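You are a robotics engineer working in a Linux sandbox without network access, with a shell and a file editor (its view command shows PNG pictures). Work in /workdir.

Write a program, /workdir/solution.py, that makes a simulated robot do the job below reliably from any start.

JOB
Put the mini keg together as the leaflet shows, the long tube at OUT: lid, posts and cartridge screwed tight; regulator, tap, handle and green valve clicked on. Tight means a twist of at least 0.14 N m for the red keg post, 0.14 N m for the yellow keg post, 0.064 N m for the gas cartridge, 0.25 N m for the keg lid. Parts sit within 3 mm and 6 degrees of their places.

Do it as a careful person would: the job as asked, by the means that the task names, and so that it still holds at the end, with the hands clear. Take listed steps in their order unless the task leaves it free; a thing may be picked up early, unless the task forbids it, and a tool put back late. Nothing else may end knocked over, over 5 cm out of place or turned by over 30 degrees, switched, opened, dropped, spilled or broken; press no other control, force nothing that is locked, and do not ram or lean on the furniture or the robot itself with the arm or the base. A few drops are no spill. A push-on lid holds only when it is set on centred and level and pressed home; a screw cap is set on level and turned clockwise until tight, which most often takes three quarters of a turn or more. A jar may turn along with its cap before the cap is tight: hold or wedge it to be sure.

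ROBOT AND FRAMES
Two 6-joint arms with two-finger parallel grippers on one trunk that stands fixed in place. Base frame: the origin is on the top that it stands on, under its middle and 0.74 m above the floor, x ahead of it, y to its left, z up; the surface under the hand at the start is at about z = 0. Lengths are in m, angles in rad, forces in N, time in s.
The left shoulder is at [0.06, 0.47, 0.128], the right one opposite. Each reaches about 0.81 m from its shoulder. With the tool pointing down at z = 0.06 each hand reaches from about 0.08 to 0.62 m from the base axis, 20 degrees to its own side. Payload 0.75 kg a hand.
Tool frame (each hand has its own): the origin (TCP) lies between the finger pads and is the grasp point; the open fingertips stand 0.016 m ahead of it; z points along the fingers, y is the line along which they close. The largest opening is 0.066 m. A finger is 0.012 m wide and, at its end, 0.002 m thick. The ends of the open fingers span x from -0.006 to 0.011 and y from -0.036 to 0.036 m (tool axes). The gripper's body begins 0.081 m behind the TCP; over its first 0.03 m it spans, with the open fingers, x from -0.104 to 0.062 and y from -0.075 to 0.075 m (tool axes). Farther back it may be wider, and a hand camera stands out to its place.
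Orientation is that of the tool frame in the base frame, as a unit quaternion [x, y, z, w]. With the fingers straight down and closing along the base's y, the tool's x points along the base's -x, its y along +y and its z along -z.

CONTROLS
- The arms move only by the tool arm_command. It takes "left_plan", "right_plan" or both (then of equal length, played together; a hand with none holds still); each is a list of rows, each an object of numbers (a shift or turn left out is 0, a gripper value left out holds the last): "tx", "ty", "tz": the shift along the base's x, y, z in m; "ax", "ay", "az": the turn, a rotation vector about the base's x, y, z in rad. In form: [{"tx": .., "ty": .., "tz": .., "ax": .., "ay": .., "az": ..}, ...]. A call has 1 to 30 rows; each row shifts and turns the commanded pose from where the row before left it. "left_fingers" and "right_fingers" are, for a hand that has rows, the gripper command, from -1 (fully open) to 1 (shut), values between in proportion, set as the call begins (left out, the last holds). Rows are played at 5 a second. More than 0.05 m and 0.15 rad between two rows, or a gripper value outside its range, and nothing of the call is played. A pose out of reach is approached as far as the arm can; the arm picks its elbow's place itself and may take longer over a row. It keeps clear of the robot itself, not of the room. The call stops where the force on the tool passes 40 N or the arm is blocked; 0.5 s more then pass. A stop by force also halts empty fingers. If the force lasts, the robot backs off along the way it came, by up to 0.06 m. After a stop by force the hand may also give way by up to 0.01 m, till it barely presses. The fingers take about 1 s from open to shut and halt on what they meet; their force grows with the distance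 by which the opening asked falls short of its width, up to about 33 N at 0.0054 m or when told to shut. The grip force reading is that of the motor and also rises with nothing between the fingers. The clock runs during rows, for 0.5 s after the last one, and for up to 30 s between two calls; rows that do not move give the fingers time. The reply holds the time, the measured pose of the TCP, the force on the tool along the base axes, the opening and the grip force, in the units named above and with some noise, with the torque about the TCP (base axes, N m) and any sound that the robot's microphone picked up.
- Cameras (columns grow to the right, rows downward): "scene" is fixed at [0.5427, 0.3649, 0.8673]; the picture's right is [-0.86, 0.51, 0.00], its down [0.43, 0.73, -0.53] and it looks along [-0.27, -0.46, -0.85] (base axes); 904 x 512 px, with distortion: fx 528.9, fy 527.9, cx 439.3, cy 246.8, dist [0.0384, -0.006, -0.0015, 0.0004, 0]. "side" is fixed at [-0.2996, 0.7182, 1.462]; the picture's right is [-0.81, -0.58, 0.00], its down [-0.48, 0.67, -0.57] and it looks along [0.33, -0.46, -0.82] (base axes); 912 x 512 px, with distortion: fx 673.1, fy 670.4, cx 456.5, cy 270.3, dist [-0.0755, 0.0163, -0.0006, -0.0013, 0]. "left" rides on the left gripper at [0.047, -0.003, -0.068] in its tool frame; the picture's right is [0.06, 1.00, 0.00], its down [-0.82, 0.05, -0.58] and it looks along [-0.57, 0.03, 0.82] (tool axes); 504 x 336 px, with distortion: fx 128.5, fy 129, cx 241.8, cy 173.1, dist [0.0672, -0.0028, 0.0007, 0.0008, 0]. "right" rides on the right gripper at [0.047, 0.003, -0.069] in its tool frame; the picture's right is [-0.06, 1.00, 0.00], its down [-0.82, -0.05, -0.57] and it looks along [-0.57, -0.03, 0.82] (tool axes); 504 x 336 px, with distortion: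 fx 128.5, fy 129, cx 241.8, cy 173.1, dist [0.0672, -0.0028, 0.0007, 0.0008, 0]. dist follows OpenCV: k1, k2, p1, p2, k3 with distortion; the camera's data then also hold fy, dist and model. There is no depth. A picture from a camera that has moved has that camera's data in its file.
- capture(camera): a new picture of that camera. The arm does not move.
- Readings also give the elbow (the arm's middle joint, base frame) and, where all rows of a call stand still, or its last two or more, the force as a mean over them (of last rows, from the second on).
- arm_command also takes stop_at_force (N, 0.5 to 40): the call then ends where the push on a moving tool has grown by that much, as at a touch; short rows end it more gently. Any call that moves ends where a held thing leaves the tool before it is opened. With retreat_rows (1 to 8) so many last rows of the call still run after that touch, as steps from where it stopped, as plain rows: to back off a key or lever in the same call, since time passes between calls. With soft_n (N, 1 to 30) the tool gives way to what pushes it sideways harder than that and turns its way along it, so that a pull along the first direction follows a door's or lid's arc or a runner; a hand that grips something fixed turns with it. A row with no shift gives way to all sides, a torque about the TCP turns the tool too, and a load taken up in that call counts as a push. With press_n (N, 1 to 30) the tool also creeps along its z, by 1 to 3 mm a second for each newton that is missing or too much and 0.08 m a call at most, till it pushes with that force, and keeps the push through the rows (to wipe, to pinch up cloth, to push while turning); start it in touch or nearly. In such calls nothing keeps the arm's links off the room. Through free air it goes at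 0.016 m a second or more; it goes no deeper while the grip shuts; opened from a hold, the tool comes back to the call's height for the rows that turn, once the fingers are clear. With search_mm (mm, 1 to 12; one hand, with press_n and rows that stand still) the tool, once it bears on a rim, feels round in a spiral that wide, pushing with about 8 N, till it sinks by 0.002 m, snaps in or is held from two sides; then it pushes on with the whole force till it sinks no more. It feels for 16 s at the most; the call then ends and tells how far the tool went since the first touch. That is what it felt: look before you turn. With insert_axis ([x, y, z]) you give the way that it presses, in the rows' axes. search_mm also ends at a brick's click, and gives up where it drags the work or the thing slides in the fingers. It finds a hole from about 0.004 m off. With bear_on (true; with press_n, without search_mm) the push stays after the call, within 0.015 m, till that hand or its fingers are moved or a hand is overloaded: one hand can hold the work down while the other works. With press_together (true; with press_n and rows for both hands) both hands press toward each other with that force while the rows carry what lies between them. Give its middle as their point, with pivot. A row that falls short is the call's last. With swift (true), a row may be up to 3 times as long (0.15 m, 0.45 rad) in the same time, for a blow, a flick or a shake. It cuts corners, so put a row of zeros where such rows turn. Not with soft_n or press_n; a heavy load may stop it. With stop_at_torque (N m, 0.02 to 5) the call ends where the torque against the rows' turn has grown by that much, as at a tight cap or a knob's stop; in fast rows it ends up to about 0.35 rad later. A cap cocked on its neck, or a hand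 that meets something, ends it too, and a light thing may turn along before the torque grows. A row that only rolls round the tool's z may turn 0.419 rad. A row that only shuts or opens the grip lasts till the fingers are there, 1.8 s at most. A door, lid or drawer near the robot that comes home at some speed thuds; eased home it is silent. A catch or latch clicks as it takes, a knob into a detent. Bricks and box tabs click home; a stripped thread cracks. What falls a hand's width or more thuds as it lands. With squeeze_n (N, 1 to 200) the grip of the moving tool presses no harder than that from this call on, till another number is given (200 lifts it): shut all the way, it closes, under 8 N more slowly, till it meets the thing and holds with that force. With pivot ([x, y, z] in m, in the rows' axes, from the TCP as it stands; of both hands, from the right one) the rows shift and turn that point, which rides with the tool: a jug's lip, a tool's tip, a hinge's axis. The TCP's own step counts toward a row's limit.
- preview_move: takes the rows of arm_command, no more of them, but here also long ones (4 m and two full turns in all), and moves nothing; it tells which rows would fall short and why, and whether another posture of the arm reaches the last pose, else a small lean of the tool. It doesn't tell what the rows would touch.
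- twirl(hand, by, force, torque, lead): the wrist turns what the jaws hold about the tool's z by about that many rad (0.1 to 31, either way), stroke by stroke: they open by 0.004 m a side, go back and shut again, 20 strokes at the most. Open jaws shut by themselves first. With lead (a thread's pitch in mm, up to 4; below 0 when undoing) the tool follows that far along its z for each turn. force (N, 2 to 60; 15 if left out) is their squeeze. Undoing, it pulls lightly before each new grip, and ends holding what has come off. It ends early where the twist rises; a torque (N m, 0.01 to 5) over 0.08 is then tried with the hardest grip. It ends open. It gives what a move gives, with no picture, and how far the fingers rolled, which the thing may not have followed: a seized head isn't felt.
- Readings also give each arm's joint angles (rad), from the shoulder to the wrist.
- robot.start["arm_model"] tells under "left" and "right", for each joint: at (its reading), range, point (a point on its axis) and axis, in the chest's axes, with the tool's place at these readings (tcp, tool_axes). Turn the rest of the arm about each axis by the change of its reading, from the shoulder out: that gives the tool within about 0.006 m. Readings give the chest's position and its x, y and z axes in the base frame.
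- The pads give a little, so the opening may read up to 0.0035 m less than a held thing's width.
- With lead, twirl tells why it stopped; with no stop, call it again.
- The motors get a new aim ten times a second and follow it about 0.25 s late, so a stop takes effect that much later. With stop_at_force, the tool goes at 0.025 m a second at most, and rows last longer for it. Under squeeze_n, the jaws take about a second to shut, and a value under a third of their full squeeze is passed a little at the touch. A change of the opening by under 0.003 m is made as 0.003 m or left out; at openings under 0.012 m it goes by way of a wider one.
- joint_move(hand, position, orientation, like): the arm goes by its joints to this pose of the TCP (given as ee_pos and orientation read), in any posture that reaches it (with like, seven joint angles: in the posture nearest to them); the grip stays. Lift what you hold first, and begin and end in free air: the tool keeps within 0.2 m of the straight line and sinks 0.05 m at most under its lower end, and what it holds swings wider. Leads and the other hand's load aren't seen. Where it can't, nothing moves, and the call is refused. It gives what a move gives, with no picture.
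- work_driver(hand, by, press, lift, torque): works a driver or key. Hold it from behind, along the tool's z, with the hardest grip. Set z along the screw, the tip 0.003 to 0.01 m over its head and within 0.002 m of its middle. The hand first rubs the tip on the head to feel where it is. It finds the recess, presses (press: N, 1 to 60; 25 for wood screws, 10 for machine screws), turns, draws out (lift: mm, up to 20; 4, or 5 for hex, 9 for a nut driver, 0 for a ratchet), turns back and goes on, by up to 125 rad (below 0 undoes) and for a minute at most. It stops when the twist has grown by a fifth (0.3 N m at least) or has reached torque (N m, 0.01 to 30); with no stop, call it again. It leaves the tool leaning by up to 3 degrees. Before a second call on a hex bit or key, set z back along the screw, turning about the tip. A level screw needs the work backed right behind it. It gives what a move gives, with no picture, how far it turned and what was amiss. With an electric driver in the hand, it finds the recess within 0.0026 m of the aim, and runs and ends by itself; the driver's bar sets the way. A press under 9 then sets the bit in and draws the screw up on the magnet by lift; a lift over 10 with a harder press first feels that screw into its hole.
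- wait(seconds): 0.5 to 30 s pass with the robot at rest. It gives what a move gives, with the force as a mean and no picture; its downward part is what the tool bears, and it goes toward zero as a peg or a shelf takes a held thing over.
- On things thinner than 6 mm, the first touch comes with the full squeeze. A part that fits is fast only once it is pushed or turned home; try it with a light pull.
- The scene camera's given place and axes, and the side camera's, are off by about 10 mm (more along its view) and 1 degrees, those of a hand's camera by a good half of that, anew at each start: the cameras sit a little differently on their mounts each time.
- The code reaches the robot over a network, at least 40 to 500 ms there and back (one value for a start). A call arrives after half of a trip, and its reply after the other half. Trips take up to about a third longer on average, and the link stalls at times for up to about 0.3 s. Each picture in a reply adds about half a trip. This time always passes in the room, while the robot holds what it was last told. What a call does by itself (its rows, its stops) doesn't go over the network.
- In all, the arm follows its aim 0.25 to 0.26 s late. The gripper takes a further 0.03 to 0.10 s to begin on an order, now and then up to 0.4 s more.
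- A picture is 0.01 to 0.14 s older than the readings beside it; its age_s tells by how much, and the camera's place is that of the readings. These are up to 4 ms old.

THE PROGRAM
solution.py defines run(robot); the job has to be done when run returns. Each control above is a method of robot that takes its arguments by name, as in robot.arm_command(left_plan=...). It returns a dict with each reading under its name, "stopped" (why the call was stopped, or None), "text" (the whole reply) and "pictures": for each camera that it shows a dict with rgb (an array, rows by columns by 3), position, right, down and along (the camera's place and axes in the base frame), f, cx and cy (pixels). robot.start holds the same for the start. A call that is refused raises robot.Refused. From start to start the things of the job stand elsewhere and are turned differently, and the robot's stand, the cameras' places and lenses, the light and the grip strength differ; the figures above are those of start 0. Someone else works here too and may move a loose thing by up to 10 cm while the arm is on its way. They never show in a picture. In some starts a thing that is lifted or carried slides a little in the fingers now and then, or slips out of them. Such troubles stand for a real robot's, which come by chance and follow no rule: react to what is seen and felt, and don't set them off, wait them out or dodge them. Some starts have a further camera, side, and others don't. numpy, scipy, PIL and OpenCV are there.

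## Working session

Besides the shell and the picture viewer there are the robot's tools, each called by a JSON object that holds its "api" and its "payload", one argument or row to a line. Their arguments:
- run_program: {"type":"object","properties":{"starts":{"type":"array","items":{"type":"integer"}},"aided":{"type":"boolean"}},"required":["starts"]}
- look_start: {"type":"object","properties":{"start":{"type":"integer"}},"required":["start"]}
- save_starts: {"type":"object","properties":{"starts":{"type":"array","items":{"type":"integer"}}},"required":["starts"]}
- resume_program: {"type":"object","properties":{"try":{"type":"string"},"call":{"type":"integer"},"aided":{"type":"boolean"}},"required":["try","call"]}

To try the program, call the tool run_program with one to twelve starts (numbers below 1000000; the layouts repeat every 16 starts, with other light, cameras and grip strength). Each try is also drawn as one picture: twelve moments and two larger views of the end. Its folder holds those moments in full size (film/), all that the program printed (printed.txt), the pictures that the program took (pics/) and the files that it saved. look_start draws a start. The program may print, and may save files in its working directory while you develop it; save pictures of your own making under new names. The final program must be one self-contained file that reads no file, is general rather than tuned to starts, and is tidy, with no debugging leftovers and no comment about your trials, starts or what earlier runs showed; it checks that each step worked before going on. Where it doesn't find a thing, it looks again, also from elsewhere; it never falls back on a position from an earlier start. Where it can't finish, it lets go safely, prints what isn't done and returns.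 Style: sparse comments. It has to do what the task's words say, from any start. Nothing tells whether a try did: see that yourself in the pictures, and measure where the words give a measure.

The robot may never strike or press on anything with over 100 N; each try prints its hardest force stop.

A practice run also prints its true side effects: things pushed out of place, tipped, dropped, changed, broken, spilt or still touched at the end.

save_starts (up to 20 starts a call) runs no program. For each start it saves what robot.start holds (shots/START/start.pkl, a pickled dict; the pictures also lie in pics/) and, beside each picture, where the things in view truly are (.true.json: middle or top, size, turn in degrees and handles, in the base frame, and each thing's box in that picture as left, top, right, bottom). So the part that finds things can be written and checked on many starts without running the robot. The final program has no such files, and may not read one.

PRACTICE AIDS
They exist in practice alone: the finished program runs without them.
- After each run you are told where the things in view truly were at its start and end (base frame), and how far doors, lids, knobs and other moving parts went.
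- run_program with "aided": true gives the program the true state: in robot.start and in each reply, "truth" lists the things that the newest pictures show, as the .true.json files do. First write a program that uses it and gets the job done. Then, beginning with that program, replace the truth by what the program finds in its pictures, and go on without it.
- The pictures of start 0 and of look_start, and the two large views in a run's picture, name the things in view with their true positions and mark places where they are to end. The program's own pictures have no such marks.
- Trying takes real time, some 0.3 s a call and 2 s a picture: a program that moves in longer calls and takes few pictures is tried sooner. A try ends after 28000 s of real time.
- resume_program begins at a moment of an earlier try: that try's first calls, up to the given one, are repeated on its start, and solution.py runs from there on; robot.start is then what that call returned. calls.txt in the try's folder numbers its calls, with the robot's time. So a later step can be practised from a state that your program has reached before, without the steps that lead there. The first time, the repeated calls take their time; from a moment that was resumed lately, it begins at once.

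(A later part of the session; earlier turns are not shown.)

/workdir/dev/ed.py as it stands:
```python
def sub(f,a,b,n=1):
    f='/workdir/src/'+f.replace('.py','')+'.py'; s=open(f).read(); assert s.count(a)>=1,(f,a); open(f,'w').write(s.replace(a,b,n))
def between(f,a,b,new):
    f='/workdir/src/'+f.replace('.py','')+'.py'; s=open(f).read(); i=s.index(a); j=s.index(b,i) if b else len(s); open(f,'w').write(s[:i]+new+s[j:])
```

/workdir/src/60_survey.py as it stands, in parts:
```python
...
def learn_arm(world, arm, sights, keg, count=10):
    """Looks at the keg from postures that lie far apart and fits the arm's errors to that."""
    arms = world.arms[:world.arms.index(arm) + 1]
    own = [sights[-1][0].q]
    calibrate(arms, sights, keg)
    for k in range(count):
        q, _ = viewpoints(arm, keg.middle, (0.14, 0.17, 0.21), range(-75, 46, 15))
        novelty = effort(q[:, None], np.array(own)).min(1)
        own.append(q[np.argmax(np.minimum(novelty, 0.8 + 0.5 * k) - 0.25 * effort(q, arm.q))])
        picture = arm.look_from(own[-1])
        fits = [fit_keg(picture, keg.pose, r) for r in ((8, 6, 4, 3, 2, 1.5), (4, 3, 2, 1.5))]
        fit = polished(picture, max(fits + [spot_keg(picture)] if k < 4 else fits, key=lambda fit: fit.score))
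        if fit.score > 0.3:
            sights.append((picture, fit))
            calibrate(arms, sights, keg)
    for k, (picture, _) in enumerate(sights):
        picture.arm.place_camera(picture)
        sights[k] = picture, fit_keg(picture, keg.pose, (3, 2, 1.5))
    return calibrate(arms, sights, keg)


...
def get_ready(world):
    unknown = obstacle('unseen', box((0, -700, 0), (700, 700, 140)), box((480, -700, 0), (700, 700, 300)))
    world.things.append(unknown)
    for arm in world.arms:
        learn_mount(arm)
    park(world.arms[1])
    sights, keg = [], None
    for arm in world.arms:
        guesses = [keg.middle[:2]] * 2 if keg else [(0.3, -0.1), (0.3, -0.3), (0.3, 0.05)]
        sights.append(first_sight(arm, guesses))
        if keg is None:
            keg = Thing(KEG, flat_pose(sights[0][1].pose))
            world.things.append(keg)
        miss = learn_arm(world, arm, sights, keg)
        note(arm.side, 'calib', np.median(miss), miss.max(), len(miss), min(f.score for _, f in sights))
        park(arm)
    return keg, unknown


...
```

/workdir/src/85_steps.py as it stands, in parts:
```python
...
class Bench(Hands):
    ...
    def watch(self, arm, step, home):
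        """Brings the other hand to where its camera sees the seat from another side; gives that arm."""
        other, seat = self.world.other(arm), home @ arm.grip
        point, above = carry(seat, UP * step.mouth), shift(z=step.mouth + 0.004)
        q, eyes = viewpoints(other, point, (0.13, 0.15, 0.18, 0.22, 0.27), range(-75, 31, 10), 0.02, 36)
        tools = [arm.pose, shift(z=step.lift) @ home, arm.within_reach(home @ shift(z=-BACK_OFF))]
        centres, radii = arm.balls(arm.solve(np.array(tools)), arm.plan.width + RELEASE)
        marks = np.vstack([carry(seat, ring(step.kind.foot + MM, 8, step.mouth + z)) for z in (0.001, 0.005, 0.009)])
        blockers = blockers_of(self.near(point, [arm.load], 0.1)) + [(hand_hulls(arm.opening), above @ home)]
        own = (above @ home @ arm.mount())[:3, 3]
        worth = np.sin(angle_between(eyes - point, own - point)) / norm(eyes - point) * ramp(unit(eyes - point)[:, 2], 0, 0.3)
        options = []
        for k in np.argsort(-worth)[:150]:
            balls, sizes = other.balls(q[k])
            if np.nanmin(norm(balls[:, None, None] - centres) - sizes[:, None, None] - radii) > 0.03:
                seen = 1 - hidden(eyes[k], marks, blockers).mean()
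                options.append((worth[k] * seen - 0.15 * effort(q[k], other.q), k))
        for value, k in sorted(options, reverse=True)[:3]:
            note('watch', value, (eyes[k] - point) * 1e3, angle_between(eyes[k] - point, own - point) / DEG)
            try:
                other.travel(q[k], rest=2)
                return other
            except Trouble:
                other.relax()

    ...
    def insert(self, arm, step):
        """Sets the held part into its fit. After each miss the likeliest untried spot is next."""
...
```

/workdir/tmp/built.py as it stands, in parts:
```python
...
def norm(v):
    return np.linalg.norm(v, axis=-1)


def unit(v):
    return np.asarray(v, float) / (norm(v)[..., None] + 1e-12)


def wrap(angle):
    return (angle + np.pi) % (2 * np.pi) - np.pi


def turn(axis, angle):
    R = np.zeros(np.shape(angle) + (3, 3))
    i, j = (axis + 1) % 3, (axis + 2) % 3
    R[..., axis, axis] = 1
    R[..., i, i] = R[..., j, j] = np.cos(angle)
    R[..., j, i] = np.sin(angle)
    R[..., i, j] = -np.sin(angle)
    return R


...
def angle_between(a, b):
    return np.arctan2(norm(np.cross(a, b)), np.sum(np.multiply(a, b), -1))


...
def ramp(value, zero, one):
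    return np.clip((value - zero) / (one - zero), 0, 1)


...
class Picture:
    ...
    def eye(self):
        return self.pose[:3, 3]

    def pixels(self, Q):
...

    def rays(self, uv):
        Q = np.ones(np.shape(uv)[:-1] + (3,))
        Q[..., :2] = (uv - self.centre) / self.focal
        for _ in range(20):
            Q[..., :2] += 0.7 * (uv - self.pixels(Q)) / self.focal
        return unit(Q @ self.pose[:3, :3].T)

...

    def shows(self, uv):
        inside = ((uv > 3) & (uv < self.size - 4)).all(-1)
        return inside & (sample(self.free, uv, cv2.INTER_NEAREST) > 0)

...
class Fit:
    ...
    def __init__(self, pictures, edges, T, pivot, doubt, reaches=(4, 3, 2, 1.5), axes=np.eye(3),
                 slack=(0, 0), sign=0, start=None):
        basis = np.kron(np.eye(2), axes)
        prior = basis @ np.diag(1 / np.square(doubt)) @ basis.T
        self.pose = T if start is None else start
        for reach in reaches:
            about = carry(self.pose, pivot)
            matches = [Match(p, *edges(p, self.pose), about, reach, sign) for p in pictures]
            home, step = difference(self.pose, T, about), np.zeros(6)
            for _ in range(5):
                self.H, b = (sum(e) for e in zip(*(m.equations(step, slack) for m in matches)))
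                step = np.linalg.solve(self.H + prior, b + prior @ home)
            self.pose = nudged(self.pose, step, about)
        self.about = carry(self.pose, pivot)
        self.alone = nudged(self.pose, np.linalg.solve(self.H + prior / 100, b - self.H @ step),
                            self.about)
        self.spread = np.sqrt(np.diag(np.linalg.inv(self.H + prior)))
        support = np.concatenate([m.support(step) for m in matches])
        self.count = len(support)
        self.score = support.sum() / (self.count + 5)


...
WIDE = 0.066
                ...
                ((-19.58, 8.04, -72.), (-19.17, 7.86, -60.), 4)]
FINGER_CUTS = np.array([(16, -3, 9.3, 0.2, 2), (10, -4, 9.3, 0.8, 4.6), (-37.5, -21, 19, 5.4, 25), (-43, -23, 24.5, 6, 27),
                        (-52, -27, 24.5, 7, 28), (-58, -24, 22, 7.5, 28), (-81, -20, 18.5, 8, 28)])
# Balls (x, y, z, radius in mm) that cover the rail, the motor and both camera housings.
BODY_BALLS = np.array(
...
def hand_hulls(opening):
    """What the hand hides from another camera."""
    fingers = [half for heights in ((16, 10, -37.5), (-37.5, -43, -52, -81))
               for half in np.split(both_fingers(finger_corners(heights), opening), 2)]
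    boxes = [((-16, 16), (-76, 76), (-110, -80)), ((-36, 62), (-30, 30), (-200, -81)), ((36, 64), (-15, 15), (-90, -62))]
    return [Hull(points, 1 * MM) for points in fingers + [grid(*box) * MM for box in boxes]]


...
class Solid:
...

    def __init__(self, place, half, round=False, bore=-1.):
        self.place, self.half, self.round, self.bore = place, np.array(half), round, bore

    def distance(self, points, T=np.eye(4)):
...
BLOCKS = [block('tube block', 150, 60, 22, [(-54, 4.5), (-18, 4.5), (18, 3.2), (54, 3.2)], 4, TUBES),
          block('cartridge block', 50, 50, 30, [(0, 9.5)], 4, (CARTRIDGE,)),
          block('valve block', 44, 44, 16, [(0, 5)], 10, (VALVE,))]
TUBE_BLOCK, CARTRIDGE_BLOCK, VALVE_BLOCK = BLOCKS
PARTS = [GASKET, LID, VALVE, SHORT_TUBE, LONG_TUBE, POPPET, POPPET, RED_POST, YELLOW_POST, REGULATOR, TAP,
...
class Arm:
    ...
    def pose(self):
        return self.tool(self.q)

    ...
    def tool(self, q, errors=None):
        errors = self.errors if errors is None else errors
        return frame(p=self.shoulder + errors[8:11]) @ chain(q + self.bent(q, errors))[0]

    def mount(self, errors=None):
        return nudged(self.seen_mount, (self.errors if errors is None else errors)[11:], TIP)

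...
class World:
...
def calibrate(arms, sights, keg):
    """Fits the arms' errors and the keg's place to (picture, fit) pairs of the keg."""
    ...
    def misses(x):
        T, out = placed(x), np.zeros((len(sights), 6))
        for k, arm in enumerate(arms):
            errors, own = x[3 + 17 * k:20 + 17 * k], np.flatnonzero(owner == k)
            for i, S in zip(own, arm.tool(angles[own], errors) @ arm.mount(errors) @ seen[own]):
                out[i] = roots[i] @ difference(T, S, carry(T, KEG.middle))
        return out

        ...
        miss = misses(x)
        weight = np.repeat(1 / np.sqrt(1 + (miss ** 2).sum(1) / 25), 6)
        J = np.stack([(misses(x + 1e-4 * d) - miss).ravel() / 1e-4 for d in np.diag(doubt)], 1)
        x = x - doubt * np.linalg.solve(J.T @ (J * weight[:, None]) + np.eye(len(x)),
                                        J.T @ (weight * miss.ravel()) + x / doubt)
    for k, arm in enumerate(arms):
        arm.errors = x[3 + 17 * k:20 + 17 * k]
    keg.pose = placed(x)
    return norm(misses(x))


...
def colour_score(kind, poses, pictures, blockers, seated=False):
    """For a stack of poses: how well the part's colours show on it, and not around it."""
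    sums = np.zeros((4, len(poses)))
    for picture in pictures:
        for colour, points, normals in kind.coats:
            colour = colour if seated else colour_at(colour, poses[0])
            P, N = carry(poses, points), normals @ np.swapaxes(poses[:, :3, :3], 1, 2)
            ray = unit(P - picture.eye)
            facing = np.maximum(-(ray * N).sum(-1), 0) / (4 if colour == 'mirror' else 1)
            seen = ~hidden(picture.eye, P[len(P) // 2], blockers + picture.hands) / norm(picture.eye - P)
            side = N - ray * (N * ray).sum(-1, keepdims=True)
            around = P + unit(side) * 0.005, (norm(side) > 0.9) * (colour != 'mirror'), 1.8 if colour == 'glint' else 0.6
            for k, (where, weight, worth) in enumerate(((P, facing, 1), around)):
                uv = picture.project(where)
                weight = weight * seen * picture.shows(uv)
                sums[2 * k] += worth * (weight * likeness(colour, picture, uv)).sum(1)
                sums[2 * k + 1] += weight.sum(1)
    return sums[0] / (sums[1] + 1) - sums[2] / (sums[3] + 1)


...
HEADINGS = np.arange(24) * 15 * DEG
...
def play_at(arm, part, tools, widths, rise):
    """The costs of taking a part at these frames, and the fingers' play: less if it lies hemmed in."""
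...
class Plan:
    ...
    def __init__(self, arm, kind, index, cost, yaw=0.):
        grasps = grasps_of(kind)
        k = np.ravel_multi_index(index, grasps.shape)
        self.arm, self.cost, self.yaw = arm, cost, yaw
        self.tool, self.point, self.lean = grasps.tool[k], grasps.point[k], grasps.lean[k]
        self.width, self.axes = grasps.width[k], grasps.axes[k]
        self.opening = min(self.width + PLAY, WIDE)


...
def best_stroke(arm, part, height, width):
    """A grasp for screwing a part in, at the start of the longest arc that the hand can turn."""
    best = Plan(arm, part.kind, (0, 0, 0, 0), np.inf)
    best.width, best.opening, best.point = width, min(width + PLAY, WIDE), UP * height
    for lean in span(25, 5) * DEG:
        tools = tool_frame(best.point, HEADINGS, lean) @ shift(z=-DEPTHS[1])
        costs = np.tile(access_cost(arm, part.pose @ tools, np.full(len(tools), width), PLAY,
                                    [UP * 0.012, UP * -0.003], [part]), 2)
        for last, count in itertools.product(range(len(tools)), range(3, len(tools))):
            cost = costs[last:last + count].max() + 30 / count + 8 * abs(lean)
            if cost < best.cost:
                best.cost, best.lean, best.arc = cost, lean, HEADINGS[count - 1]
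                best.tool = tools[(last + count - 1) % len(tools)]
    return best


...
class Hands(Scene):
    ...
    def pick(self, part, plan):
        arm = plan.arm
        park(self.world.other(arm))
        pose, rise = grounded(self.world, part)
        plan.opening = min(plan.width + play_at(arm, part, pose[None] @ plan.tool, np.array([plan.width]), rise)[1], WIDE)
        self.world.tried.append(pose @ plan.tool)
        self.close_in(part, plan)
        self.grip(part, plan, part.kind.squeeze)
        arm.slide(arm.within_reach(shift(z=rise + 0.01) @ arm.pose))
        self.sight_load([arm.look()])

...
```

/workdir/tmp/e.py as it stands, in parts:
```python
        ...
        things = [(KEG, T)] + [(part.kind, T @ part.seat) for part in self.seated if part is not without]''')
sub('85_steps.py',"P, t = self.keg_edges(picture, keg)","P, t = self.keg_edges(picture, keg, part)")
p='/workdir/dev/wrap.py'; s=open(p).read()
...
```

```bash
cd /workdir; python - <<'E'
import sys; sys.path.insert(0,'dev')
from ed import *
between('00_geometry.py','def wrap(angle)','def turn(','')
between('10_vision.py','    def rays(self, uv):','    def shows(self','')
sub('10_vision.py',"        self.spread = np.sqrt(np.diag(np.linalg.inv(self.H + prior)))\n","")
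sub('30_kinds.py',"TUBE_BLOCK, CARTRIDGE_BLOCK, VALVE_BLOCK = BLOCKS","TUBE_BLOCK, CARTRIDGE_BLOCK, VALVE_BLOCK = BLOCKS  # dev")
sub('60_survey.py',"        miss = learn_arm(world, arm, sights, keg)","        miss = learn_arm(world, arm, sights, keg)  # dev: learn_arm(world, arm, sights, keg)")
sub('60_survey.py',"    return calibrate(arms, sights, keg)","    return calibrate(arms, sights, keg)  # dev: calibrate(arms, sights, keg)")
sub('50_find.py',"    return norm(misses(x))\n","    return norm(misses(x))  # dev\n")
sub('85_steps.py',"        for value, k in sorted(options, reverse=True)[:3]:","        for value, k in sorted(options, reverse=True)[:3]:  # dev: for _, k in sorted(options, reverse=True)[:3]:")
sub('20_hand.py',"""FINGER_CUTS = np.array([(16, -3, 9.3, 0.2, 2), (10, -4, 9.3, 0.8, 4.6), (-37.5, -21, 19, 5.4, 25), (-43, -23, 24.5, 6, 27),
                        (-52, -27, 24.5, 7, 28), (-58, -24, 22, 7.5, 28), (-81, -20, 18.5, 8, 28)])""",
"""FINGER_CUTS = np.array([(16, -3, 9.3, 0.2, 2), (10, -4, 9.3, 0.8, 4.6), (-37.5, -21, 19, 5.4, 25),
                        (-43, -23, 24.5, 6, 27), (-52, -27, 24.5, 7, 28), (-58, -24, 22, 7.5, 28),
                        (-81, -20, 18.5, 8, 28)])""")
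sub('20_hand.py',"""((-36, 62), (-30, 30), (-200, -81)), ((36, 64)""","""((-36, 62), (-30, 30), (-200, -81)),
             ((36, 64)""")
sub('55_parts.py',"""            around = P + unit(side) * 0.005, (norm(side) > 0.9) * (colour != 'mirror'), 1.8 if colour == 'glint' else 0.6
""","""            contour = (norm(side) > 0.9) * (colour != 'mirror')
            around = P + unit(side) * 0.005, contour, 1.8 if colour == 'glint' else 0.6
""")
sub('80_handle.py',"""        plan.opening = min(plan.width + play_at(arm, part, pose[None] @ plan.tool, np.array([plan.width]), rise)[1], WIDE)
""","""        _, play = play_at(arm, part, pose[None] @ plan.tool, np.array([plan.width]), rise)
        plan.opening = min(plan.width + play, WIDE)
""")
sub('85_steps.py',"""        own = (above @ home @ arm.mount())[:3, 3]
        worth = np.sin(angle_between(eyes - point, own - point)) / norm(eyes - point) * ramp(unit(eyes - point)[:, 2], 0, 0.3)
""","""        own, ways = (above @ home @ arm.mount())[:3, 3], eyes - point
        worth = np.sin(angle_between(ways, own - point)) / norm(ways) * ramp(unit(ways)[:, 2], 0, 0.3)
""")
sub('70_plan.py',"""        self.tool, self.point, self.lean = grasps.tool[k], grasps.point[k], grasps.lean[k]
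        self.width, self.axes = grasps.width[k], grasps.axes[k]
        self.depth = grasps.depth[k]  # dev
""","""        self.tool, self.point, self.width, self.axes = grasps.tool[k], grasps.point[k], grasps.width[k], grasps.axes[k]
        self.lean, self.depth = grasps.lean[k], grasps.depth[k]  # dev
""")
sub('70_plan.py',"""                best.cost, best.lean, best.arc = cost, lean, HEADINGS[count - 1]
""","""                best.cost, best.arc = cost, HEADINGS[count - 1]
                best.lean = lean  # dev
""")
sub('30_kinds.py',"""    def __init__(self, place, half, round=False, bore=-1.):
        self.place, self.half, self.round, self.bore = place, np.array(half), round, bore
""","""    bore = -1.

    def __init__(self, place, half, round=False):
        self.place, self.half, self.round = place, np.array(half), round
""")
E
cat >> dev/lib.py <<'E'
def wrap(angle): return (angle + np.pi) % (2 * np.pi) - np.pi
def _rays(self, uv):
    Q = np.ones(np.shape(uv)[:-1] + (3,)); Q[..., :2] = (uv - self.centre) / self.focal
    for _ in range(20): Q[..., :2] += 0.7 * (uv - self.pixels(Q)) / self.focal
    return unit(Q @ self.pose[:3, :3].T)
def _on_level(self, uv, z):
    d = self.rays(uv); return self.eye + d * ((z - self.eye[2]) / np.minimum(d[..., 2], -1e-3))[..., None]
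Picture.rays=_rays; Picture.on_level=_on_level
E
python dev/build.py tmp/built.py; python dev/unused.py tmp/built.py | grep -v default; grep -n "note\|shown\|dev" tmp/built.py; cp dev/entry.py solution.py; python -c "
import sys; sys.path.insert(0,'dev'); import wrap"; cat dev/brief.py dev/final.py
```

```text
2569 lines; over 120: []
global run
attrs set()
local outline {'eye'}
local hit {'eye'}
394:    edges(picture, T) gives the model's edge points; doubt (6 deviations along axes) is how far
2123:        """After a mishap: notes whether the hand has lost its part, and backs it away from things."""
"""brief.py RUN: one line per step (cost, pecks, sits), plus troubles"""
import re,sys,glob
for f in sorted(glob.glob('/workdir/runs/'+sys.argv[1]+'*/log.txt')):
    out=[]; cur=''; extra=False
    for l in open(f):
        w=l.split()
        if len(w)<2: continue
        if '====' in l:
            m=re.search(r'==== (.*) (left|right) cost (\S+) lean (\S+)',l); cur+=f' {m[1].split()[-1][:4] if m[1].split()[-1] not in ("tube","post") else m[1][:3]} {m[2][0]}{float(m[3]):.1f}'
        elif w[1]=='relay': cur+=' >'
        elif w[1]=='try': cur+=' '+('+' if w[-1]=='True' else '-')+re.search(r'to \[\S+ \S+ (\S+)\]',l)[1]
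        elif w[1]=='SLID': cur+=' S'
        elif w[1]=='EXTRA': extra=True
        elif w[1]=='sits': cur+=(' x' if extra else ' s')+re.search(r' (-?\d\.\d\d) ',l)[1]; extra=False
        elif w[1]=='stroke' and w[-1]=='True': cur+=' T'+','.join(x.split('/')[0] for x in w[2:-4][-3:])+'@'+w[-2]
        elif w[1]=='TROUBLE': cur+=f' !!{w[0]}:'+' '.join(w[2:])[:60]+'!!'
        elif w[1]=='SEARCH': cur+=f' SEARCH({w[-1]})'
        elif w[1]=='SAVED': out.append(cur+f' #{w[0]}'); cur=''
        elif 'Error' in l or l.strip().startswith('File'): cur+=' '+l.strip()[:150]
    print(f[14:-8],'|'.join(out+[cur]))
"""last known truth of each part in the keg's frame (aided runs)"""
import sys; sys.path.insert(0,'/workdir/dev')
from lib import *
for run in sorted(glob.glob('/workdir/runs/'+sys.argv[1]+'*')):
    f=open(run+'/tape.pkl','rb'); seen={}; keg=None; vt=[]
    while True:
        try: c,k,r=pickle.load(f)
        except Exception: break
        if c!='capture' or not r.get('truth'): continue
        keg=next((t for t in r['truth'] if t['name']=='mini keg'),keg)
        for t in r['truth']:
            if t['name'] in NAMES and keg and t['centre'][2]>0.06:
                rel=turn(Z,-keg['yaw']*DEG)@(np.array(t['centre'])-[*keg['centre'][:2],0])
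                seen[t['name']+('+' if 'poppet' in t['name'] and rel[0]>0 else '')]=(np.round(rel*1e3).astype(int).tolist(),t['tilt'],round((t['yaw']-keg['yaw']+180)%360-180))
    print(run[14:],'; '.join(f'{n.split()[-1] if "poppet" not in n else n[-7:]} {p} t{t:.0f}'+(f' y{y}' if n in('gas regulator','tap coupler') else '') for n,(p,t,y) in seen.items()))
```

{"api": "run_program", "payload": {
  "starts": [94,95,96,97,98,99,108,101],
  "aided": true
}}

```text
start 94: the program ran to its end; ended at 1944 s after 898 calls; force stops 0; side effects: none; picture: runs/064_start94/film.png
truly, at the start (base frame, m): mini keg middle [0.359, -0.065, 0.063], turned -94.0 degrees; short dip tube middle [0.385, 0.188, 0.018], turned 47.0 degrees; long dip tube middle [0.418, 0.199, 0.057], turned -82.0 degrees; poppet valve middle [0.301, 0.254, 0.013], turned -11.0 degrees; poppet valve middle [0.482, -0.076, 0.013], turned -92.0 degrees; lid gasket middle [0.387, -0.244, 0.003], turned 150.0 degrees; keg lid middle [0.417, -0.41, 0.007], turned -178.0 degrees; relief valve middle [0.221, -0.036, 0.009], turned 94.0 degrees; red keg post middle [0.297, 0.07, 0.013], turned 15.0 degrees; yellow keg post middle [0.197, -0.254, 0.013], turned -88.0 degrees; gas regulator middle [0.166, -0.016, 0.014], turned -99.0 degrees; tap coupler middle [0.227, -0.395, 0.01], turned 11.0 degrees; tap handle middle [0.225, -0.163, 0.011], turned 84.0 degrees; gas cartridge middle [0.308, 0.135, 0.009], turned -114.0 degrees; cartridge block middle [0.268, 0.15, 0.015], turned -90.0 degrees; valve block middle [0.478, -0.2, 0.008], turned -90.0 degrees
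truly, at the end (base frame, m): mini keg middle [0.359, -0.064, 0.063], turned -94.0 degrees; short dip tube middle [0.363, -0.006, 0.108], turned 125.0 degrees; long dip tube middle [0.354, -0.122, 0.073], turned -35.0 degrees; poppet valve middle [0.363, -0.006, 0.132], turned 105.0 degrees; poppet valve middle [0.482, -0.076, 0.013], turned -92.0 degrees; lid gasket middle [0.359, -0.065, 0.115], turned 49.0 degrees; keg lid middle [0.359, -0.064, 0.125], turned -158.0 degrees; relief valve middle [0.359, -0.064, 0.136], turned 69.0 degrees; red keg post middle [0.297, 0.07, 0.013], turned 15.0 degrees; yellow keg post middle [0.197, -0.254, 0.013], turned -88.0 degrees; gas regulator middle [0.166, -0.016, 0.014], turned -99.0 degrees; tap coupler middle [0.227, -0.395, 0.01], turned 11.0 degrees; tap handle middle [0.225, -0.163, 0.011], turned 84.0 degrees; gas cartridge middle [0.308, 0.135, 0.009], turned -114.0 degrees; white plug middle [0.359, 0.481, 0.006], turned -180.0 degrees; white lead middle [0.379, 0.384, 0.003]
  [stop] 307 arm_command stopped in row 6 (right hand): the torque grew by the amount asked; the commanded pose is now the measured one
  [stop] 361 arm_command stopped in row 3 (left hand): it sank and bears again, or is held from two sides; the commanded pose is now the measured one
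Stopped: the poppet was not found.
Not done: poppet, red post, yellow post, regulator, tap, cartridge, handle

start 95: the program ran to its end; ended at 2085 s after 1204 calls; force stops 0; side effects: none; picture: runs/064_start95/film.png
truly, at the start (base frame, m): mini keg middle [0.248, -0.072, 0.063], turned -92.0 degrees; short dip tube middle [0.46, 0.155, 0.018], turned -142.0 degrees; long dip tube middle [0.398, 0.204, 0.057], turned -90.0 degrees; poppet valve middle [0.18, 0.23, 0.013], turned -83.0 degrees; poppet valve middle [0.308, 0.172, 0.013], turned 102.0 degrees; lid gasket middle [0.353, -0.227, 0.003], turned 103.0 degrees; keg lid middle [0.164, -0.278, 0.007], turned -158.0 degrees; relief valve middle [0.454, -0.123, 0.009], turned 18.0 degrees; red keg post middle [0.183, 0.049, 0.013], turned 3.0 degrees; yellow keg post middle [0.27, -0.271, 0.013], turned 22.0 degrees; gas regulator middle [0.304, 0.116, 0.014], turned 133.0 degrees; tap coupler middle [0.387, -0.317, 0.01], turned -138.0 degrees; tap handle middle [0.393, -0.037, 0.011], turned -9.0 degrees; gas cartridge middle [0.142, 0.104, 0.009], turned -169.0 degrees; cartridge block middle [0.218, 0.15, 0.015], turned -90.0 degrees; tube block middle [0.398, 0.15, 0.011], turned -90.0 degrees
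truly, at the end (base frame, m): mini keg middle [0.248, -0.072, 0.063], turned -92.0 degrees; short dip tube middle [0.251, -0.014, 0.108], turned 91.0 degrees; long dip tube middle [0.246, -0.13, 0.073], turned 133.0 degrees; poppet valve middle [0.251, -0.014, 0.132], turned 48.0 degrees; poppet valve middle [0.246, -0.13, 0.132], turned 145.0 degrees; lid gasket middle [0.248, -0.072, 0.115], turned 41.0 degrees; keg lid middle [0.248, -0.072, 0.125], turned 46.0 degrees; relief valve middle [0.248, -0.072, 0.136], turned -34.0 degrees; red keg post middle [0.25, -0.014, 0.129], turned -145.0 degrees; yellow keg post middle [0.246, -0.13, 0.129], turned -31.0 degrees; gas regulator middle [0.247, -0.014, 0.152], turned -90.0 degrees; tap coupler middle [0.229, -0.127, 0.149], turned -101.0 degrees; tap handle middle [0.246, -0.13, 0.183], turned -103.0 degrees; gas cartridge middle [0.25, -0.014, 0.191], turned 43.0 degrees; white lead middle [0.329, 0.384, 0.003]; white plug middle [0.309, 0.481, 0.006], turned 180.0 degrees
  [stop] 309 arm_command stopped in row 5 (right hand): the torque grew by the amount asked; the commanded pose is now the measured one
  [stop] 347 arm_command stopped in row 3 (right hand): it sank and bears again, or is held from two sides; the commanded pose is now the measured one

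start 96: the program ran to its end; ended at 2382 s after 1242 calls; force stops 0; side effects: none; picture: runs/064_start96/film.png
truly, at the start (base frame, m): mini keg middle [0.326, -0.062, 0.063], turned -90.0 degrees; short dip tube middle [0.519, 0.19, 0.018], turned -118.0 degrees; long dip tube middle [0.419, 0.212, 0.057], turned -100.0 degrees; poppet valve middle [0.361, 0.274, 0.013], turned -21.0 degrees; poppet valve middle [0.138, 0.19, 0.013], turned 131.0 degrees; lid gasket middle [0.328, -0.399, 0.003], turned 13.0 degrees; keg lid middle [0.258, -0.274, 0.007], turned 99.0 degrees; relief valve middle [0.459, -0.069, 0.009], turned 28.0 degrees; red keg post middle [0.312, 0.104, 0.013], turned -96.0 degrees; yellow keg post middle [0.283, -0.196, 0.013], turned 162.0 degrees; gas regulator middle [0.173, 0.004, 0.014], turned 138.0 degrees; tap coupler middle [0.175, -0.093, 0.01], turned -13.0 degrees; tap handle middle [0.356, -0.291, 0.011], turned -148.0 degrees; gas cartridge middle [0.253, 0.101, 0.036], turned -80.0 degrees; cartridge block middle [0.253, 0.101, 0.015], turned -80.0 degrees; tube block middle [0.41, 0.159, 0.011], turned -100.0 degrees
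truly, at the end (base frame, m): mini keg middle [0.326, -0.062, 0.063], turned -90.0 degrees; short dip tube middle [0.326, -0.004, 0.108], turned -65.0 degrees; long dip tube middle [0.326, -0.12, 0.073], turned -30.0 degrees; poppet valve middle [0.326, -0.004, 0.132], turned 84.0 degrees; poppet valve middle [0.326, -0.12, 0.132], turned 101.0 degrees; lid gasket middle [0.326, -0.062, 0.115], turned -76.0 degrees; keg lid middle [0.326, -0.062, 0.125], turned 111.0 degrees; relief valve middle [0.326, -0.062, 0.137], turned -58.0 degrees; red keg post middle [0.325, -0.004, 0.129], turned 23.0 degrees; yellow keg post middle [0.326, -0.12, 0.129], turned -122.0 degrees; gas regulator middle [0.322, -0.004, 0.152], turned -88.0 degrees; tap coupler middle [0.309, -0.118, 0.149], turned -97.0 degrees; tap handle middle [0.326, -0.12, 0.183], turned -43.0 degrees; gas cartridge middle [0.325, -0.004, 0.191], turned -74.0 degrees; white lead middle [0.329, 0.384, 0.003]; white plug middle [0.349, 0.481, 0.006], turned -180.0 degrees
  [stop] 316 arm_command stopped in row 6 (right hand): the torque grew by the amount asked; the commanded pose is now the measured one
  [stop] 376 arm_command stopped in row 3 (right hand): it sank and bears again, or is held from two sides; the commanded pose is now the measured one

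start 97: the program ran to its end; ended at 2628 s after 1405 calls; force stops 0; side effects: none; picture: runs/064_start97/film.png
truly, at the start (base frame, m): mini keg middle [0.416, -0.153, 0.063], turned -97.0 degrees; short dip tube middle [0.435, 0.191, 0.018], turned 60.0 degrees; long dip tube middle [0.456, 0.121, 0.057], turned -88.0 degrees; poppet valve middle [0.391, 0.016, 0.013], turned 36.0 degrees; poppet valve middle [0.236, -0.015, 0.013], turned -91.0 degrees; lid gasket middle [0.25, -0.453, 0.003], turned 2.0 degrees; keg lid middle [0.427, -0.377, 0.007], turned -68.0 degrees; relief valve middle [0.236, -0.357, 0.009], turned 27.0 degrees; red keg post middle [0.332, 0.032, 0.013], turned -79.0 degrees; yellow keg post middle [0.264, -0.262, 0.013], turned 52.0 degrees; gas regulator middle [0.144, -0.169, 0.014], turned 154.0 degrees; tap coupler middle [0.487, -0.521, 0.01], turned 20.0 degrees; tap handle middle [0.267, -0.125, 0.011], turned -136.0 degrees; gas cartridge middle [0.325, 0.113, 0.036], turned -60.0 degrees; pear brew jar middle [0.482, 0.482, 0.061], turned -90.0 degrees; berry brew jar middle [0.482, 0.6, 0.061], turned -90.0 degrees
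truly, at the end (base frame, m): mini keg middle [0.416, -0.152, 0.063], turned -96.0 degrees; short dip tube middle [0.422, -0.094, 0.108], turned 128.0 degrees; long dip tube middle [0.409, -0.209, 0.073], turned -6.0 degrees; poppet valve middle [0.422, -0.094, 0.132], turned 91.0 degrees; poppet valve middle [0.409, -0.21, 0.132], turned -126.0 degrees; lid gasket middle [0.416, -0.152, 0.115], turned -140.0 degrees; keg lid middle [0.416, -0.152, 0.125], turned -64.0 degrees; relief valve middle [0.416, -0.152, 0.137], turned -86.0 degrees; red keg post middle [0.422, -0.094, 0.129], turned 143.0 degrees; yellow keg post middle [0.409, -0.209, 0.129], turned -103.0 degrees; gas regulator middle [0.419, -0.094, 0.152], turned -96.0 degrees; tap coupler middle [0.392, -0.208, 0.149], turned -94.0 degrees; tap handle middle [0.409, -0.209, 0.183], turned -52.0 degrees; gas cartridge middle [0.422, -0.094, 0.191], turned -78.0 degrees; pear brew jar middle [0.482, 0.482, 0.061], turned -90.0 degrees; white plug middle [0.359, 0.381, 0.006], turned 180.0 degrees
  [stop] 318 arm_command stopped in row 5 (right hand): the torque grew by the amount asked; the commanded pose is now the measured one
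  [stop] 372 arm_command stopped in row 3 (right hand): it sank and bears again, or is held from two sides; the commanded pose is now the measured one

start 98: the program ran to its end; ended at 2260 s after 1362 calls; force stops 0; side effects: none; picture: runs/064_start98/film.png
truly, at the start (base frame, m): mini keg middle [0.327, -0.052, 0.063], turned -87.0 degrees; short dip tube middle [0.402, 0.2, 0.022], turned -95.0 degrees; long dip tube middle [0.405, 0.236, 0.057], turned -95.0 degrees; poppet valve middle [0.484, 0.227, 0.013], turned -59.0 degrees; poppet valve middle [0.417, 0.299, 0.013], turned -62.0 degrees; lid gasket middle [0.131, -0.066, 0.003], turned 152.0 degrees; keg lid middle [0.212, -0.377, 0.007], turned 72.0 degrees; relief valve middle [0.165, -0.061, 0.01], turned 6.0 degrees; red keg post middle [0.314, 0.124, 0.013], turned -9.0 degrees; yellow keg post middle [0.218, -0.297, 0.013], turned -42.0 degrees; gas regulator middle [0.286, 0.196, 0.014], turned 42.0 degrees; tap coupler middle [0.448, -0.326, 0.01], turned 19.0 degrees; tap handle middle [0.181, -0.199, 0.011], turned -108.0 degrees; gas cartridge middle [0.11, 0.173, 0.009], turned 35.0 degrees; pear brew jar middle [0.432, 0.582, 0.061], turned -90.0 degrees; red plug middle [0.381, 0.481, 0.007], turned -180.0 degrees
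truly, at the end (base frame, m): mini keg middle [0.344, -0.029, 0.063], turned -94.0 degrees; short dip tube middle [0.347, 0.029, 0.108], turned 120.0 degrees; long dip tube middle [0.34, -0.087, 0.073], turned 131.0 degrees; poppet valve middle [0.34, -0.087, 0.132], turned -3.0 degrees; poppet valve middle [0.348, 0.029, 0.132], turned 133.0 degrees; lid gasket middle [0.343, -0.029, 0.115], turned -94.0 degrees; keg lid middle [0.344, -0.029, 0.125], turned -64.0 degrees; relief valve middle [0.344, -0.029, 0.136], turned -47.0 degrees; red keg post middle [0.347, 0.029, 0.129], turned 61.0 degrees; yellow keg post middle [0.34, -0.087, 0.129], turned -46.0 degrees; gas regulator middle [0.344, 0.029, 0.152], turned -92.0 degrees; tap coupler middle [0.323, -0.084, 0.149], turned -97.0 degrees; tap handle middle [0.34, -0.087, 0.183], turned 6.0 degrees; gas cartridge middle [0.347, 0.029, 0.191], turned 164.0 degrees; white plug middle [0.309, 0.481, 0.006], turned 180.0 degrees; white lead middle [0.329, 0.384, 0.003]
  [stop] 323 arm_command stopped in row 5 (right hand): the torque grew by the amount asked; the commanded pose is now the measured one
  [stop] 378 arm_command stopped in row 3 (right hand): it sank and bears again, or is held from two sides; the commanded pose is now the measured one
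  [stop] 781 arm_command stopped in row 5 (left hand): the torque grew by the amount asked; the commanded pose is now the measured one
  [stop] 1295 arm_command stopped in row 6 (left hand): the torque grew by the amount asked; the commanded pose is now the measured one

start 99: the program ran to its end; ended at 2256 s after 1384 calls; force stops 0; side effects: none; picture: runs/064_start99/film.png
truly, at the start (base frame, m): mini keg middle [0.317, -0.113, 0.063], turned -94.0 degrees; short dip tube middle [0.28, 0.11, 0.018], turned 163.0 degrees; long dip tube middle [0.432, 0.136, 0.057], turned -103.0 degrees; poppet valve middle [0.466, -0.128, 0.013], turned -83.0 degrees; poppet valve middle [0.186, -0.099, 0.013], turned 108.0 degrees; lid gasket middle [0.206, -0.301, 0.003], turned 92.0 degrees; keg lid middle [0.16, -0.206, 0.007], turned 101.0 degrees; relief valve middle [0.457, -0.027, 0.009], turned 93.0 degrees; red keg post middle [0.226, 0.022, 0.013], turned -103.0 degrees; yellow keg post middle [0.226, -0.238, 0.017], turned -84.0 degrees; gas regulator middle [0.308, 0.17, 0.014], turned 111.0 degrees; tap coupler middle [0.384, -0.427, 0.01], turned 64.0 degrees; tap handle middle [0.307, -0.278, 0.011], turned -15.0 degrees; gas cartridge middle [0.13, 0.068, 0.009], turned -84.0 degrees; pear brew jar middle [0.432, 0.532, 0.061], turned -90.0 degrees; white plug middle [0.309, 0.431, 0.006], turned -180.0 degrees
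truly, at the end (base frame, m): mini keg middle [0.316, -0.115, 0.063], turned -94.0 degrees; short dip tube middle [0.32, -0.057, 0.108], turned -50.0 degrees; poppet valve middle [0.32, -0.058, 0.132], turned -153.0 degrees; lid gasket middle [0.317, -0.115, 0.115], turned 42.0 degrees; keg lid middle [0.316, -0.115, 0.125], turned -51.0 degrees; relief valve middle [0.316, -0.115, 0.136], turned 135.0 degrees; red keg post middle [0.32, -0.057, 0.129], turned 140.0 degrees; yellow keg post middle [0.312, -0.173, 0.129], turned 121.0 degrees; gas regulator middle [0.316, -0.057, 0.152], turned -94.0 degrees; tap coupler middle [0.295, -0.171, 0.149], turned -96.0 degrees; tap handle middle [0.312, -0.173, 0.183], turned -124.0 degrees; gas cartridge middle [0.32, -0.057, 0.191], turned 149.0 degrees; pear brew jar middle [0.432, 0.532, 0.061], turned -90.0 degrees; white plug middle [0.309, 0.431, 0.006], turned -180.0 degrees; white plug middle [0.349, 0.431, 0.006], turned -180.0 degrees; red plug middle [0.381, 0.431, 0.007], turned -180.0 degrees
  [stop] 308 arm_command stopped in row 4 (right hand): the torque grew by the amount asked; the commanded pose is now the measured one
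  [stop] 364 arm_command stopped in row 3 (left hand): it sank and bears again, or is held from two sides; the commanded pose is now the measured one

start 108: the program ran to its end; ended at 2385 s after 1203 calls; force stops 0; side effects: none; picture: runs/064_start108/film.png
truly, at the start (base frame, m): mini keg middle [0.298, -0.081, 0.063], turned -86.0 degrees; short dip tube middle [0.458, 0.22, 0.018], turned 59.0 degrees; long dip tube middle [0.398, 0.204, 0.057], turned -90.0 degrees; poppet valve middle [0.218, 0.08, 0.013], turned -25.0 degrees; poppet valve middle [0.451, -0.035, 0.013], turned 174.0 degrees; lid gasket middle [0.096, -0.011, 0.003], turned -47.0 degrees; keg lid middle [0.258, -0.364, 0.007], turned 163.0 degrees; relief valve middle [0.439, -0.096, 0.009], turned -148.0 degrees; red keg post middle [0.334, 0.071, 0.013], turned 52.0 degrees; yellow keg post middle [0.302, -0.293, 0.013], turned -144.0 degrees; gas regulator middle [0.295, 0.208, 0.014], turned 91.0 degrees; tap coupler middle [0.363, -0.314, 0.01], turned -120.0 degrees; tap handle middle [0.116, -0.318, 0.011], turned -93.0 degrees; gas cartridge middle [0.288, 0.132, 0.009], turned 22.0 degrees; pear brew jar middle [0.432, 0.582, 0.061], turned -90.0 degrees; red plug middle [0.381, 0.481, 0.007], turned -180.0 degrees
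truly, at the end (base frame, m): mini keg middle [0.297, -0.082, 0.063], turned -87.0 degrees; short dip tube middle [0.294, -0.024, 0.108], turned 140.0 degrees; long dip tube middle [0.301, -0.14, 0.073], turned -8.0 degrees; poppet valve middle [0.294, -0.024, 0.132], turned -40.0 degrees; poppet valve middle [0.301, -0.14, 0.132], turned 178.0 degrees; lid gasket middle [0.297, -0.082, 0.115], turned 47.0 degrees; keg lid middle [0.297, -0.082, 0.125], turned -30.0 degrees; relief valve middle [0.297, -0.082, 0.137], turned -56.0 degrees; red keg post middle [0.294, -0.024, 0.129], turned 49.0 degrees; yellow keg post middle [0.3, -0.14, 0.129], turned -22.0 degrees; gas regulator middle [0.29, -0.024, 0.152], turned -90.0 degrees; tap coupler middle [0.283, -0.141, 0.149], turned -87.0 degrees; tap handle middle [0.3, -0.14, 0.183], turned -131.0 degrees; gas cartridge middle [0.294, -0.024, 0.191], turned 55.0 degrees; white lead middle [0.329, 0.384, 0.003]; red lead middle [0.4, 0.384, 0.003]
  [stop] 385 arm_command stopped in row 1 (right hand): the force on the tool changed by as much as was asked; the commanded pose now lies on the row's line, as far along as the tool got

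start 101: the program ran to its end; ended at 3158 s after 2160 calls; force stops 0; side effects: none; picture: runs/064_start101/film.png
truly, at the start (base frame, m): mini keg middle [0.29, -0.089, 0.063], turned -89.0 degrees; short dip tube middle [0.46, 0.174, 0.018], turned 94.0 degrees; long dip tube middle [0.398, 0.198, 0.057], turned -93.0 degrees; poppet valve middle [0.149, 0.125, 0.013], turned 27.0 degrees; poppet valve middle [0.471, 0.05, 0.013], turned -68.0 degrees; lid gasket middle [0.108, -0.062, 0.003], turned 71.0 degrees; keg lid middle [0.359, -0.278, 0.007], turned -23.0 degrees; relief valve middle [0.33, -0.394, 0.009], turned 99.0 degrees; red keg post middle [0.308, 0.065, 0.013], turned -126.0 degrees; yellow keg post middle [0.139, -0.176, 0.013], turned -102.0 degrees; gas regulator middle [0.228, 0.071, 0.014], turned -121.0 degrees; tap coupler middle [0.182, -0.318, 0.01], turned -8.0 degrees; tap handle middle [0.443, -0.097, 0.011], turned -3.0 degrees; gas cartridge middle [0.153, 0.051, 0.036], turned -123.0 degrees; cartridge block middle [0.153, 0.051, 0.015], turned -123.0 degrees; valve block middle [0.428, -0.2, 0.008], turned -90.0 degrees
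truly, at the end (base frame, m): mini keg middle [0.283, -0.092, 0.063], turned -85.0 degrees; short dip tube middle [0.278, -0.034, 0.108], turned 142.0 degrees; long dip tube middle [0.288, -0.15, 0.073], turned -34.0 degrees; poppet valve middle [0.278, -0.034, 0.132], turned 31.0 degrees; poppet valve middle [0.288, -0.15, 0.132], turned -62.0 degrees; lid gasket middle [0.283, -0.092, 0.115], turned -40.0 degrees; keg lid middle [0.283, -0.092, 0.125], turned 13.0 degrees; relief valve middle [0.283, -0.092, 0.136], turned -10.0 degrees; red keg post middle [0.278, -0.034, 0.129], turned 165.0 degrees; yellow keg post middle [0.288, -0.15, 0.129], turned -19.0 degrees; gas regulator middle [0.275, -0.035, 0.152], turned -84.0 degrees; tap coupler middle [0.271, -0.15, 0.149], turned -90.0 degrees; tap handle middle [0.288, -0.15, 0.183], turned -153.0 degrees; gas cartridge middle [0.278, -0.034, 0.191], turned -144.0 degrees; white plug middle [0.309, 0.481, 0.006], turned 180.0 degrees; white lead middle [0.329, 0.384, 0.003]
  [stop] 370 arm_command stopped in row 3 (right hand): it sank and bears again, or is held from two sides; the commanded pose is now the measured one
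  [stop] 2061 arm_command stopped in row 6 (right hand): the held thing left the tool; the commanded pose is now the measured one
```

```bash
cd /workdir; python dev/brief.py 064 | cut -c1-1500; grep -h "LOOK_FROM\|SETUP" runs/064*/log.txt | cut -c1-200
```

```text
064_start101  #175| gask r2.2 +15.4 s0.76 #217| lid r0.3 S +5.3 s0.54 !!259:the lid is not where it was!! s0.56 T6,40,60@2.05 #336| valv r1.7 S +1.3 #375| sho l1.3 S -34.6 +22.4 !!444:the short tube is not in its seat!! #460| lon l2.6 +91.8 !!504:something holds the hand up!! lon l28.2 > lon r4.4 -105.4 -104.2 -102.2 -102.0 -104.5 -105.6 -105.7 -104.9 -105.7 -107.3 -101.4 -104.1 !!838:the long tube does not go in!! lon r3.9 -102.2 -103.0 -102.5 -102.2 -102.6 -102.7 -102.3 -102.6 -103.1 -105.5 -103.5 -102.0 !!1148:the long tube does not go in!! lon r5.9 -103.0 -102.6 -105.8 -103.0 -103.2 -102.9 -102.6 -102.1 -102.7 -102.1 -102.2 +90.2 #1436| popp r0.4 +1.4 s0.21 #1480| popp r0.7 +1.2 s0.27 #1527| s0.30 red r6.2 -12.3 S +6.1 s0.66 T20,34,32@3.12 #1684| s0.23 yel r3.8 S -13.7 +6.6 s0.47 T17,35,38@3.08 #1834| regu l24.8 > regu r2.8 S S S +6.2 #1894| tap r5.8 S S S +6.8 #1931| cart r0.1 +4.2 S s0.68 T10,16,14@3.08 #2051| hand r13.7 > !!2061:stopped in row 6 (right hand): the held thing left the tool;!! hand r13.5 > hand r1.0 -9.8 +2.1 #2154|
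064_start108  #174| gask r2.2 +15.3 s0.70 #216| lid r0.3 +6.1 s0.63 !!260:the lid is not where it was!! s0.58 T12,52,72@2.12 #333| valv rinf > valv r1.6 +4.3 #393| sho l1.2 +22.6 !!439:the short tube is not in its seat!! #453| lon l2.5 +90.2 !!504:the long tube is not in its seat!! #520| popp r0.3 +0.5 s0.33 #560| popp r0.3 +2.0 s0.39 #606| s0.44 red l2.6 +5.8 s0.53 T17,32,27@3.08 #740| s0.28 yel r4.1 S -13.3 +5.9 S s0.54 T19,26,41@3.08 #891| regu l19.4 > regu l0.7 +2.6 #954| tap r2.0 S S -13.9 S -18.0 S -16.5 S -17.6 +5.2 #1039| cart l5.0 +2.8 s0.75 T8,11,18@3.08 #1163| hand r0.9 +2.8 #1197|
064_start94  SEARCH(poppet) #171| gask r2.4 +14.5 s0.72 #210| lid r0.3 +5.7 s0.50 T3,5,S85@2.07 #314| valv r13.8 > valv l1.6 +4.7 #370| sho l3.3 +20.6 #414| lon l3.1 S +91.9 #466| popp l0.5 -6.7 +1.3 s0.27 #535| SEARCH(poppet) popp r0.5 !!607:the fingers missed the poppet!! s-0.04 popp rinf !!625:no way to take the poppet!! s-0.00 popp rinf !!641:no way to take the poppet!! s0.06 SEARCH(poppet) s0.08 !!723:the poppet was not found!! SEARCH(poppet) s-0.02 !!776:the poppet was not found!! SEARCH(poppet) s0.08 !!837:the poppet was not found!! SEARCH(poppet) s-0.04 !!895:the poppet was not found!!
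064_start95  #170| gask r2.2 +14.2 s0.70 #210| lid r0.3 +5.5 s0.49 T22,S64,77@2.12 #317| valv r3.4 +1.0 #352| sho l1.3 +19.3 #401| lon l1.7 +92.3 !!457:the long tube is not in its seat!! #473| popp l0.4 +2.0 s0.14 !!523:the poppet is not in its seat!! s0.26 #538| popp l1.2 +0.7 s0.46 #588| s0.32 red l8.6 > red r1.2 +6.0 s0.63 T20,33,41@3.07 #748| s0.26 yel r1.4 -11.6 +6.2 s0.56 T6,21,40@3.02 #898| regu l17.8 > regu l0.2 +5.1 #958| tap r1.9 S S +7.1 #1002| cart l2.2 +4.1 s0.68 T9,18,16@3.17 #1131| hand r16.4 > hand r1.0 -10.6 +3.6 #1196|
064_start96  #176| gask r2.2 +14.5 s0.67 #224| lid r0.3 S +6.1 s0.56 T6,7,S76@2.02 #323| valv rinf > valv r1.6 +1.5 #381| sho l1.3 +22.2 #431| lon l2.6 +89.7 !!489:the long tube is not in its seat!! #505| popp l0.5 +0.7 s0.23 #556| popp r0.8 +0.3 s0.35 #597| s0.16 s0.29 red l12.1 > red l1.3 +6.5 S s0.51 T18,32,45@3.12 #751| s0.23 yel r1.7 +7.3 S s0.34 T20,21,39@3.11 #890| regu l19.7 > S regu r2.7 +6.1 #955| tap r2.4 S S S +7.2 #998| cart r0.3 -8.7 +2.8 S s0.67 T21@3.02 #1191| hand r1.6 +2.3 #1233|
064_start97  #172| gask r2.7 +14.7 s0.74 #216| lid r0.3 S +6.4 s0.56 T7,26,S67@2.10 #325| valv r13.2 > valv r1.6 S +3.6 #377| sho l2.9 -34.9 -34.9 -34.2 -35.1 +22.8 #576| lon r2.7 -102.2 +90.7 #654| popp r0.5 +0.6 s0.27 #699| popp r0.1 +2.0 s0.27 #743| s0.36 red r3.5 S S -12.0 +6.4 s0.68 T14,27,38@3.08 #897| s0.32 yel r8.7 > yel r1.1 !!932:the fingers missed the yellow post!! s0.28 yel r2.0 S +5.1 s0.43 T11,25,36@3.10 #1087| regu r6.2 -16.7 +5.0 #1139| tap r5.3 S +4.9 #1175| cart r0.3 +3.1 S s0.67 T4,9,21@3.07 #1315| hand r6.9 S -12.0 S -9.4 S -11.5 S +3.0 #1397|
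064_start98  #183| gask r2.3 +14.3 s0.66 #230| lid r0.7 S +5.5 s0.61 T6,5,S73@2.06 #330| valv r4.1 !!335:something holds the hand up!! valv r2.0 +2.5 #383| sho l1.3 +21.0 #435| lon l1.9 -104.9 +90.1 !!529:the long tube is not in its seat!! #545| popp l0.4 +1.5 s0.39 #595| popp l1.3 +-0.7 s0.45 #648| s0.28 red l3.7 S +6.4 s0.48 T22,2,S42@3.15 #788| s0.30 yel r1.2 +6.5 s0.59 T13,26,36@3.04 #931| regu l17.4 > regu l0.4 +5.5 #994| tap r1.7 S S S -15.5 S -14.8 S -14.8 S -14.8 S -15.3 S -16.1 S -15.6 S -15.0 S -14.7 S +6.5 #1135| cart l2.1 -7.5 +3.8 s0.73 T10,S14,15@3.18 #1302| hand r1.9 !!1325:the keg is not where it was!! +2.4 #1356|
064_start99  #173| gask r2.2 +14.7 s0.71 #211| lid r0.3 +5.1 s0.51 T5,18,S85@2.05 #314| valv rinf > valv l1.8 S +6.2 #373| sho l1.2 +20.4 #427| lon r2.7 -105.3 -105.7 -106.0 -104.2 -104.5 -105.1 -104.2 -104.5 -105.9 +92.7 #695| popp r0.4 +2.9 s0.31 #740| popp r0.6 -8.7 +3.1 s0.31 #804| s0.36 red l3.8 +6.0 s0.67 T8,22,42@3.02 #937| s0.27 yel r0.0 S +6.7 s0.55 T22,37,25@3.08 #1074| regu l20.9 > regu r4.0 S -18.2 +4.9 #1149| tap r1.5 S S +6.4 #1190| cart l4.7 -6.6 +3.5 s0.67 T5,12,17@3.04 #1334| hand r1.9 +2.7 #1377|
```

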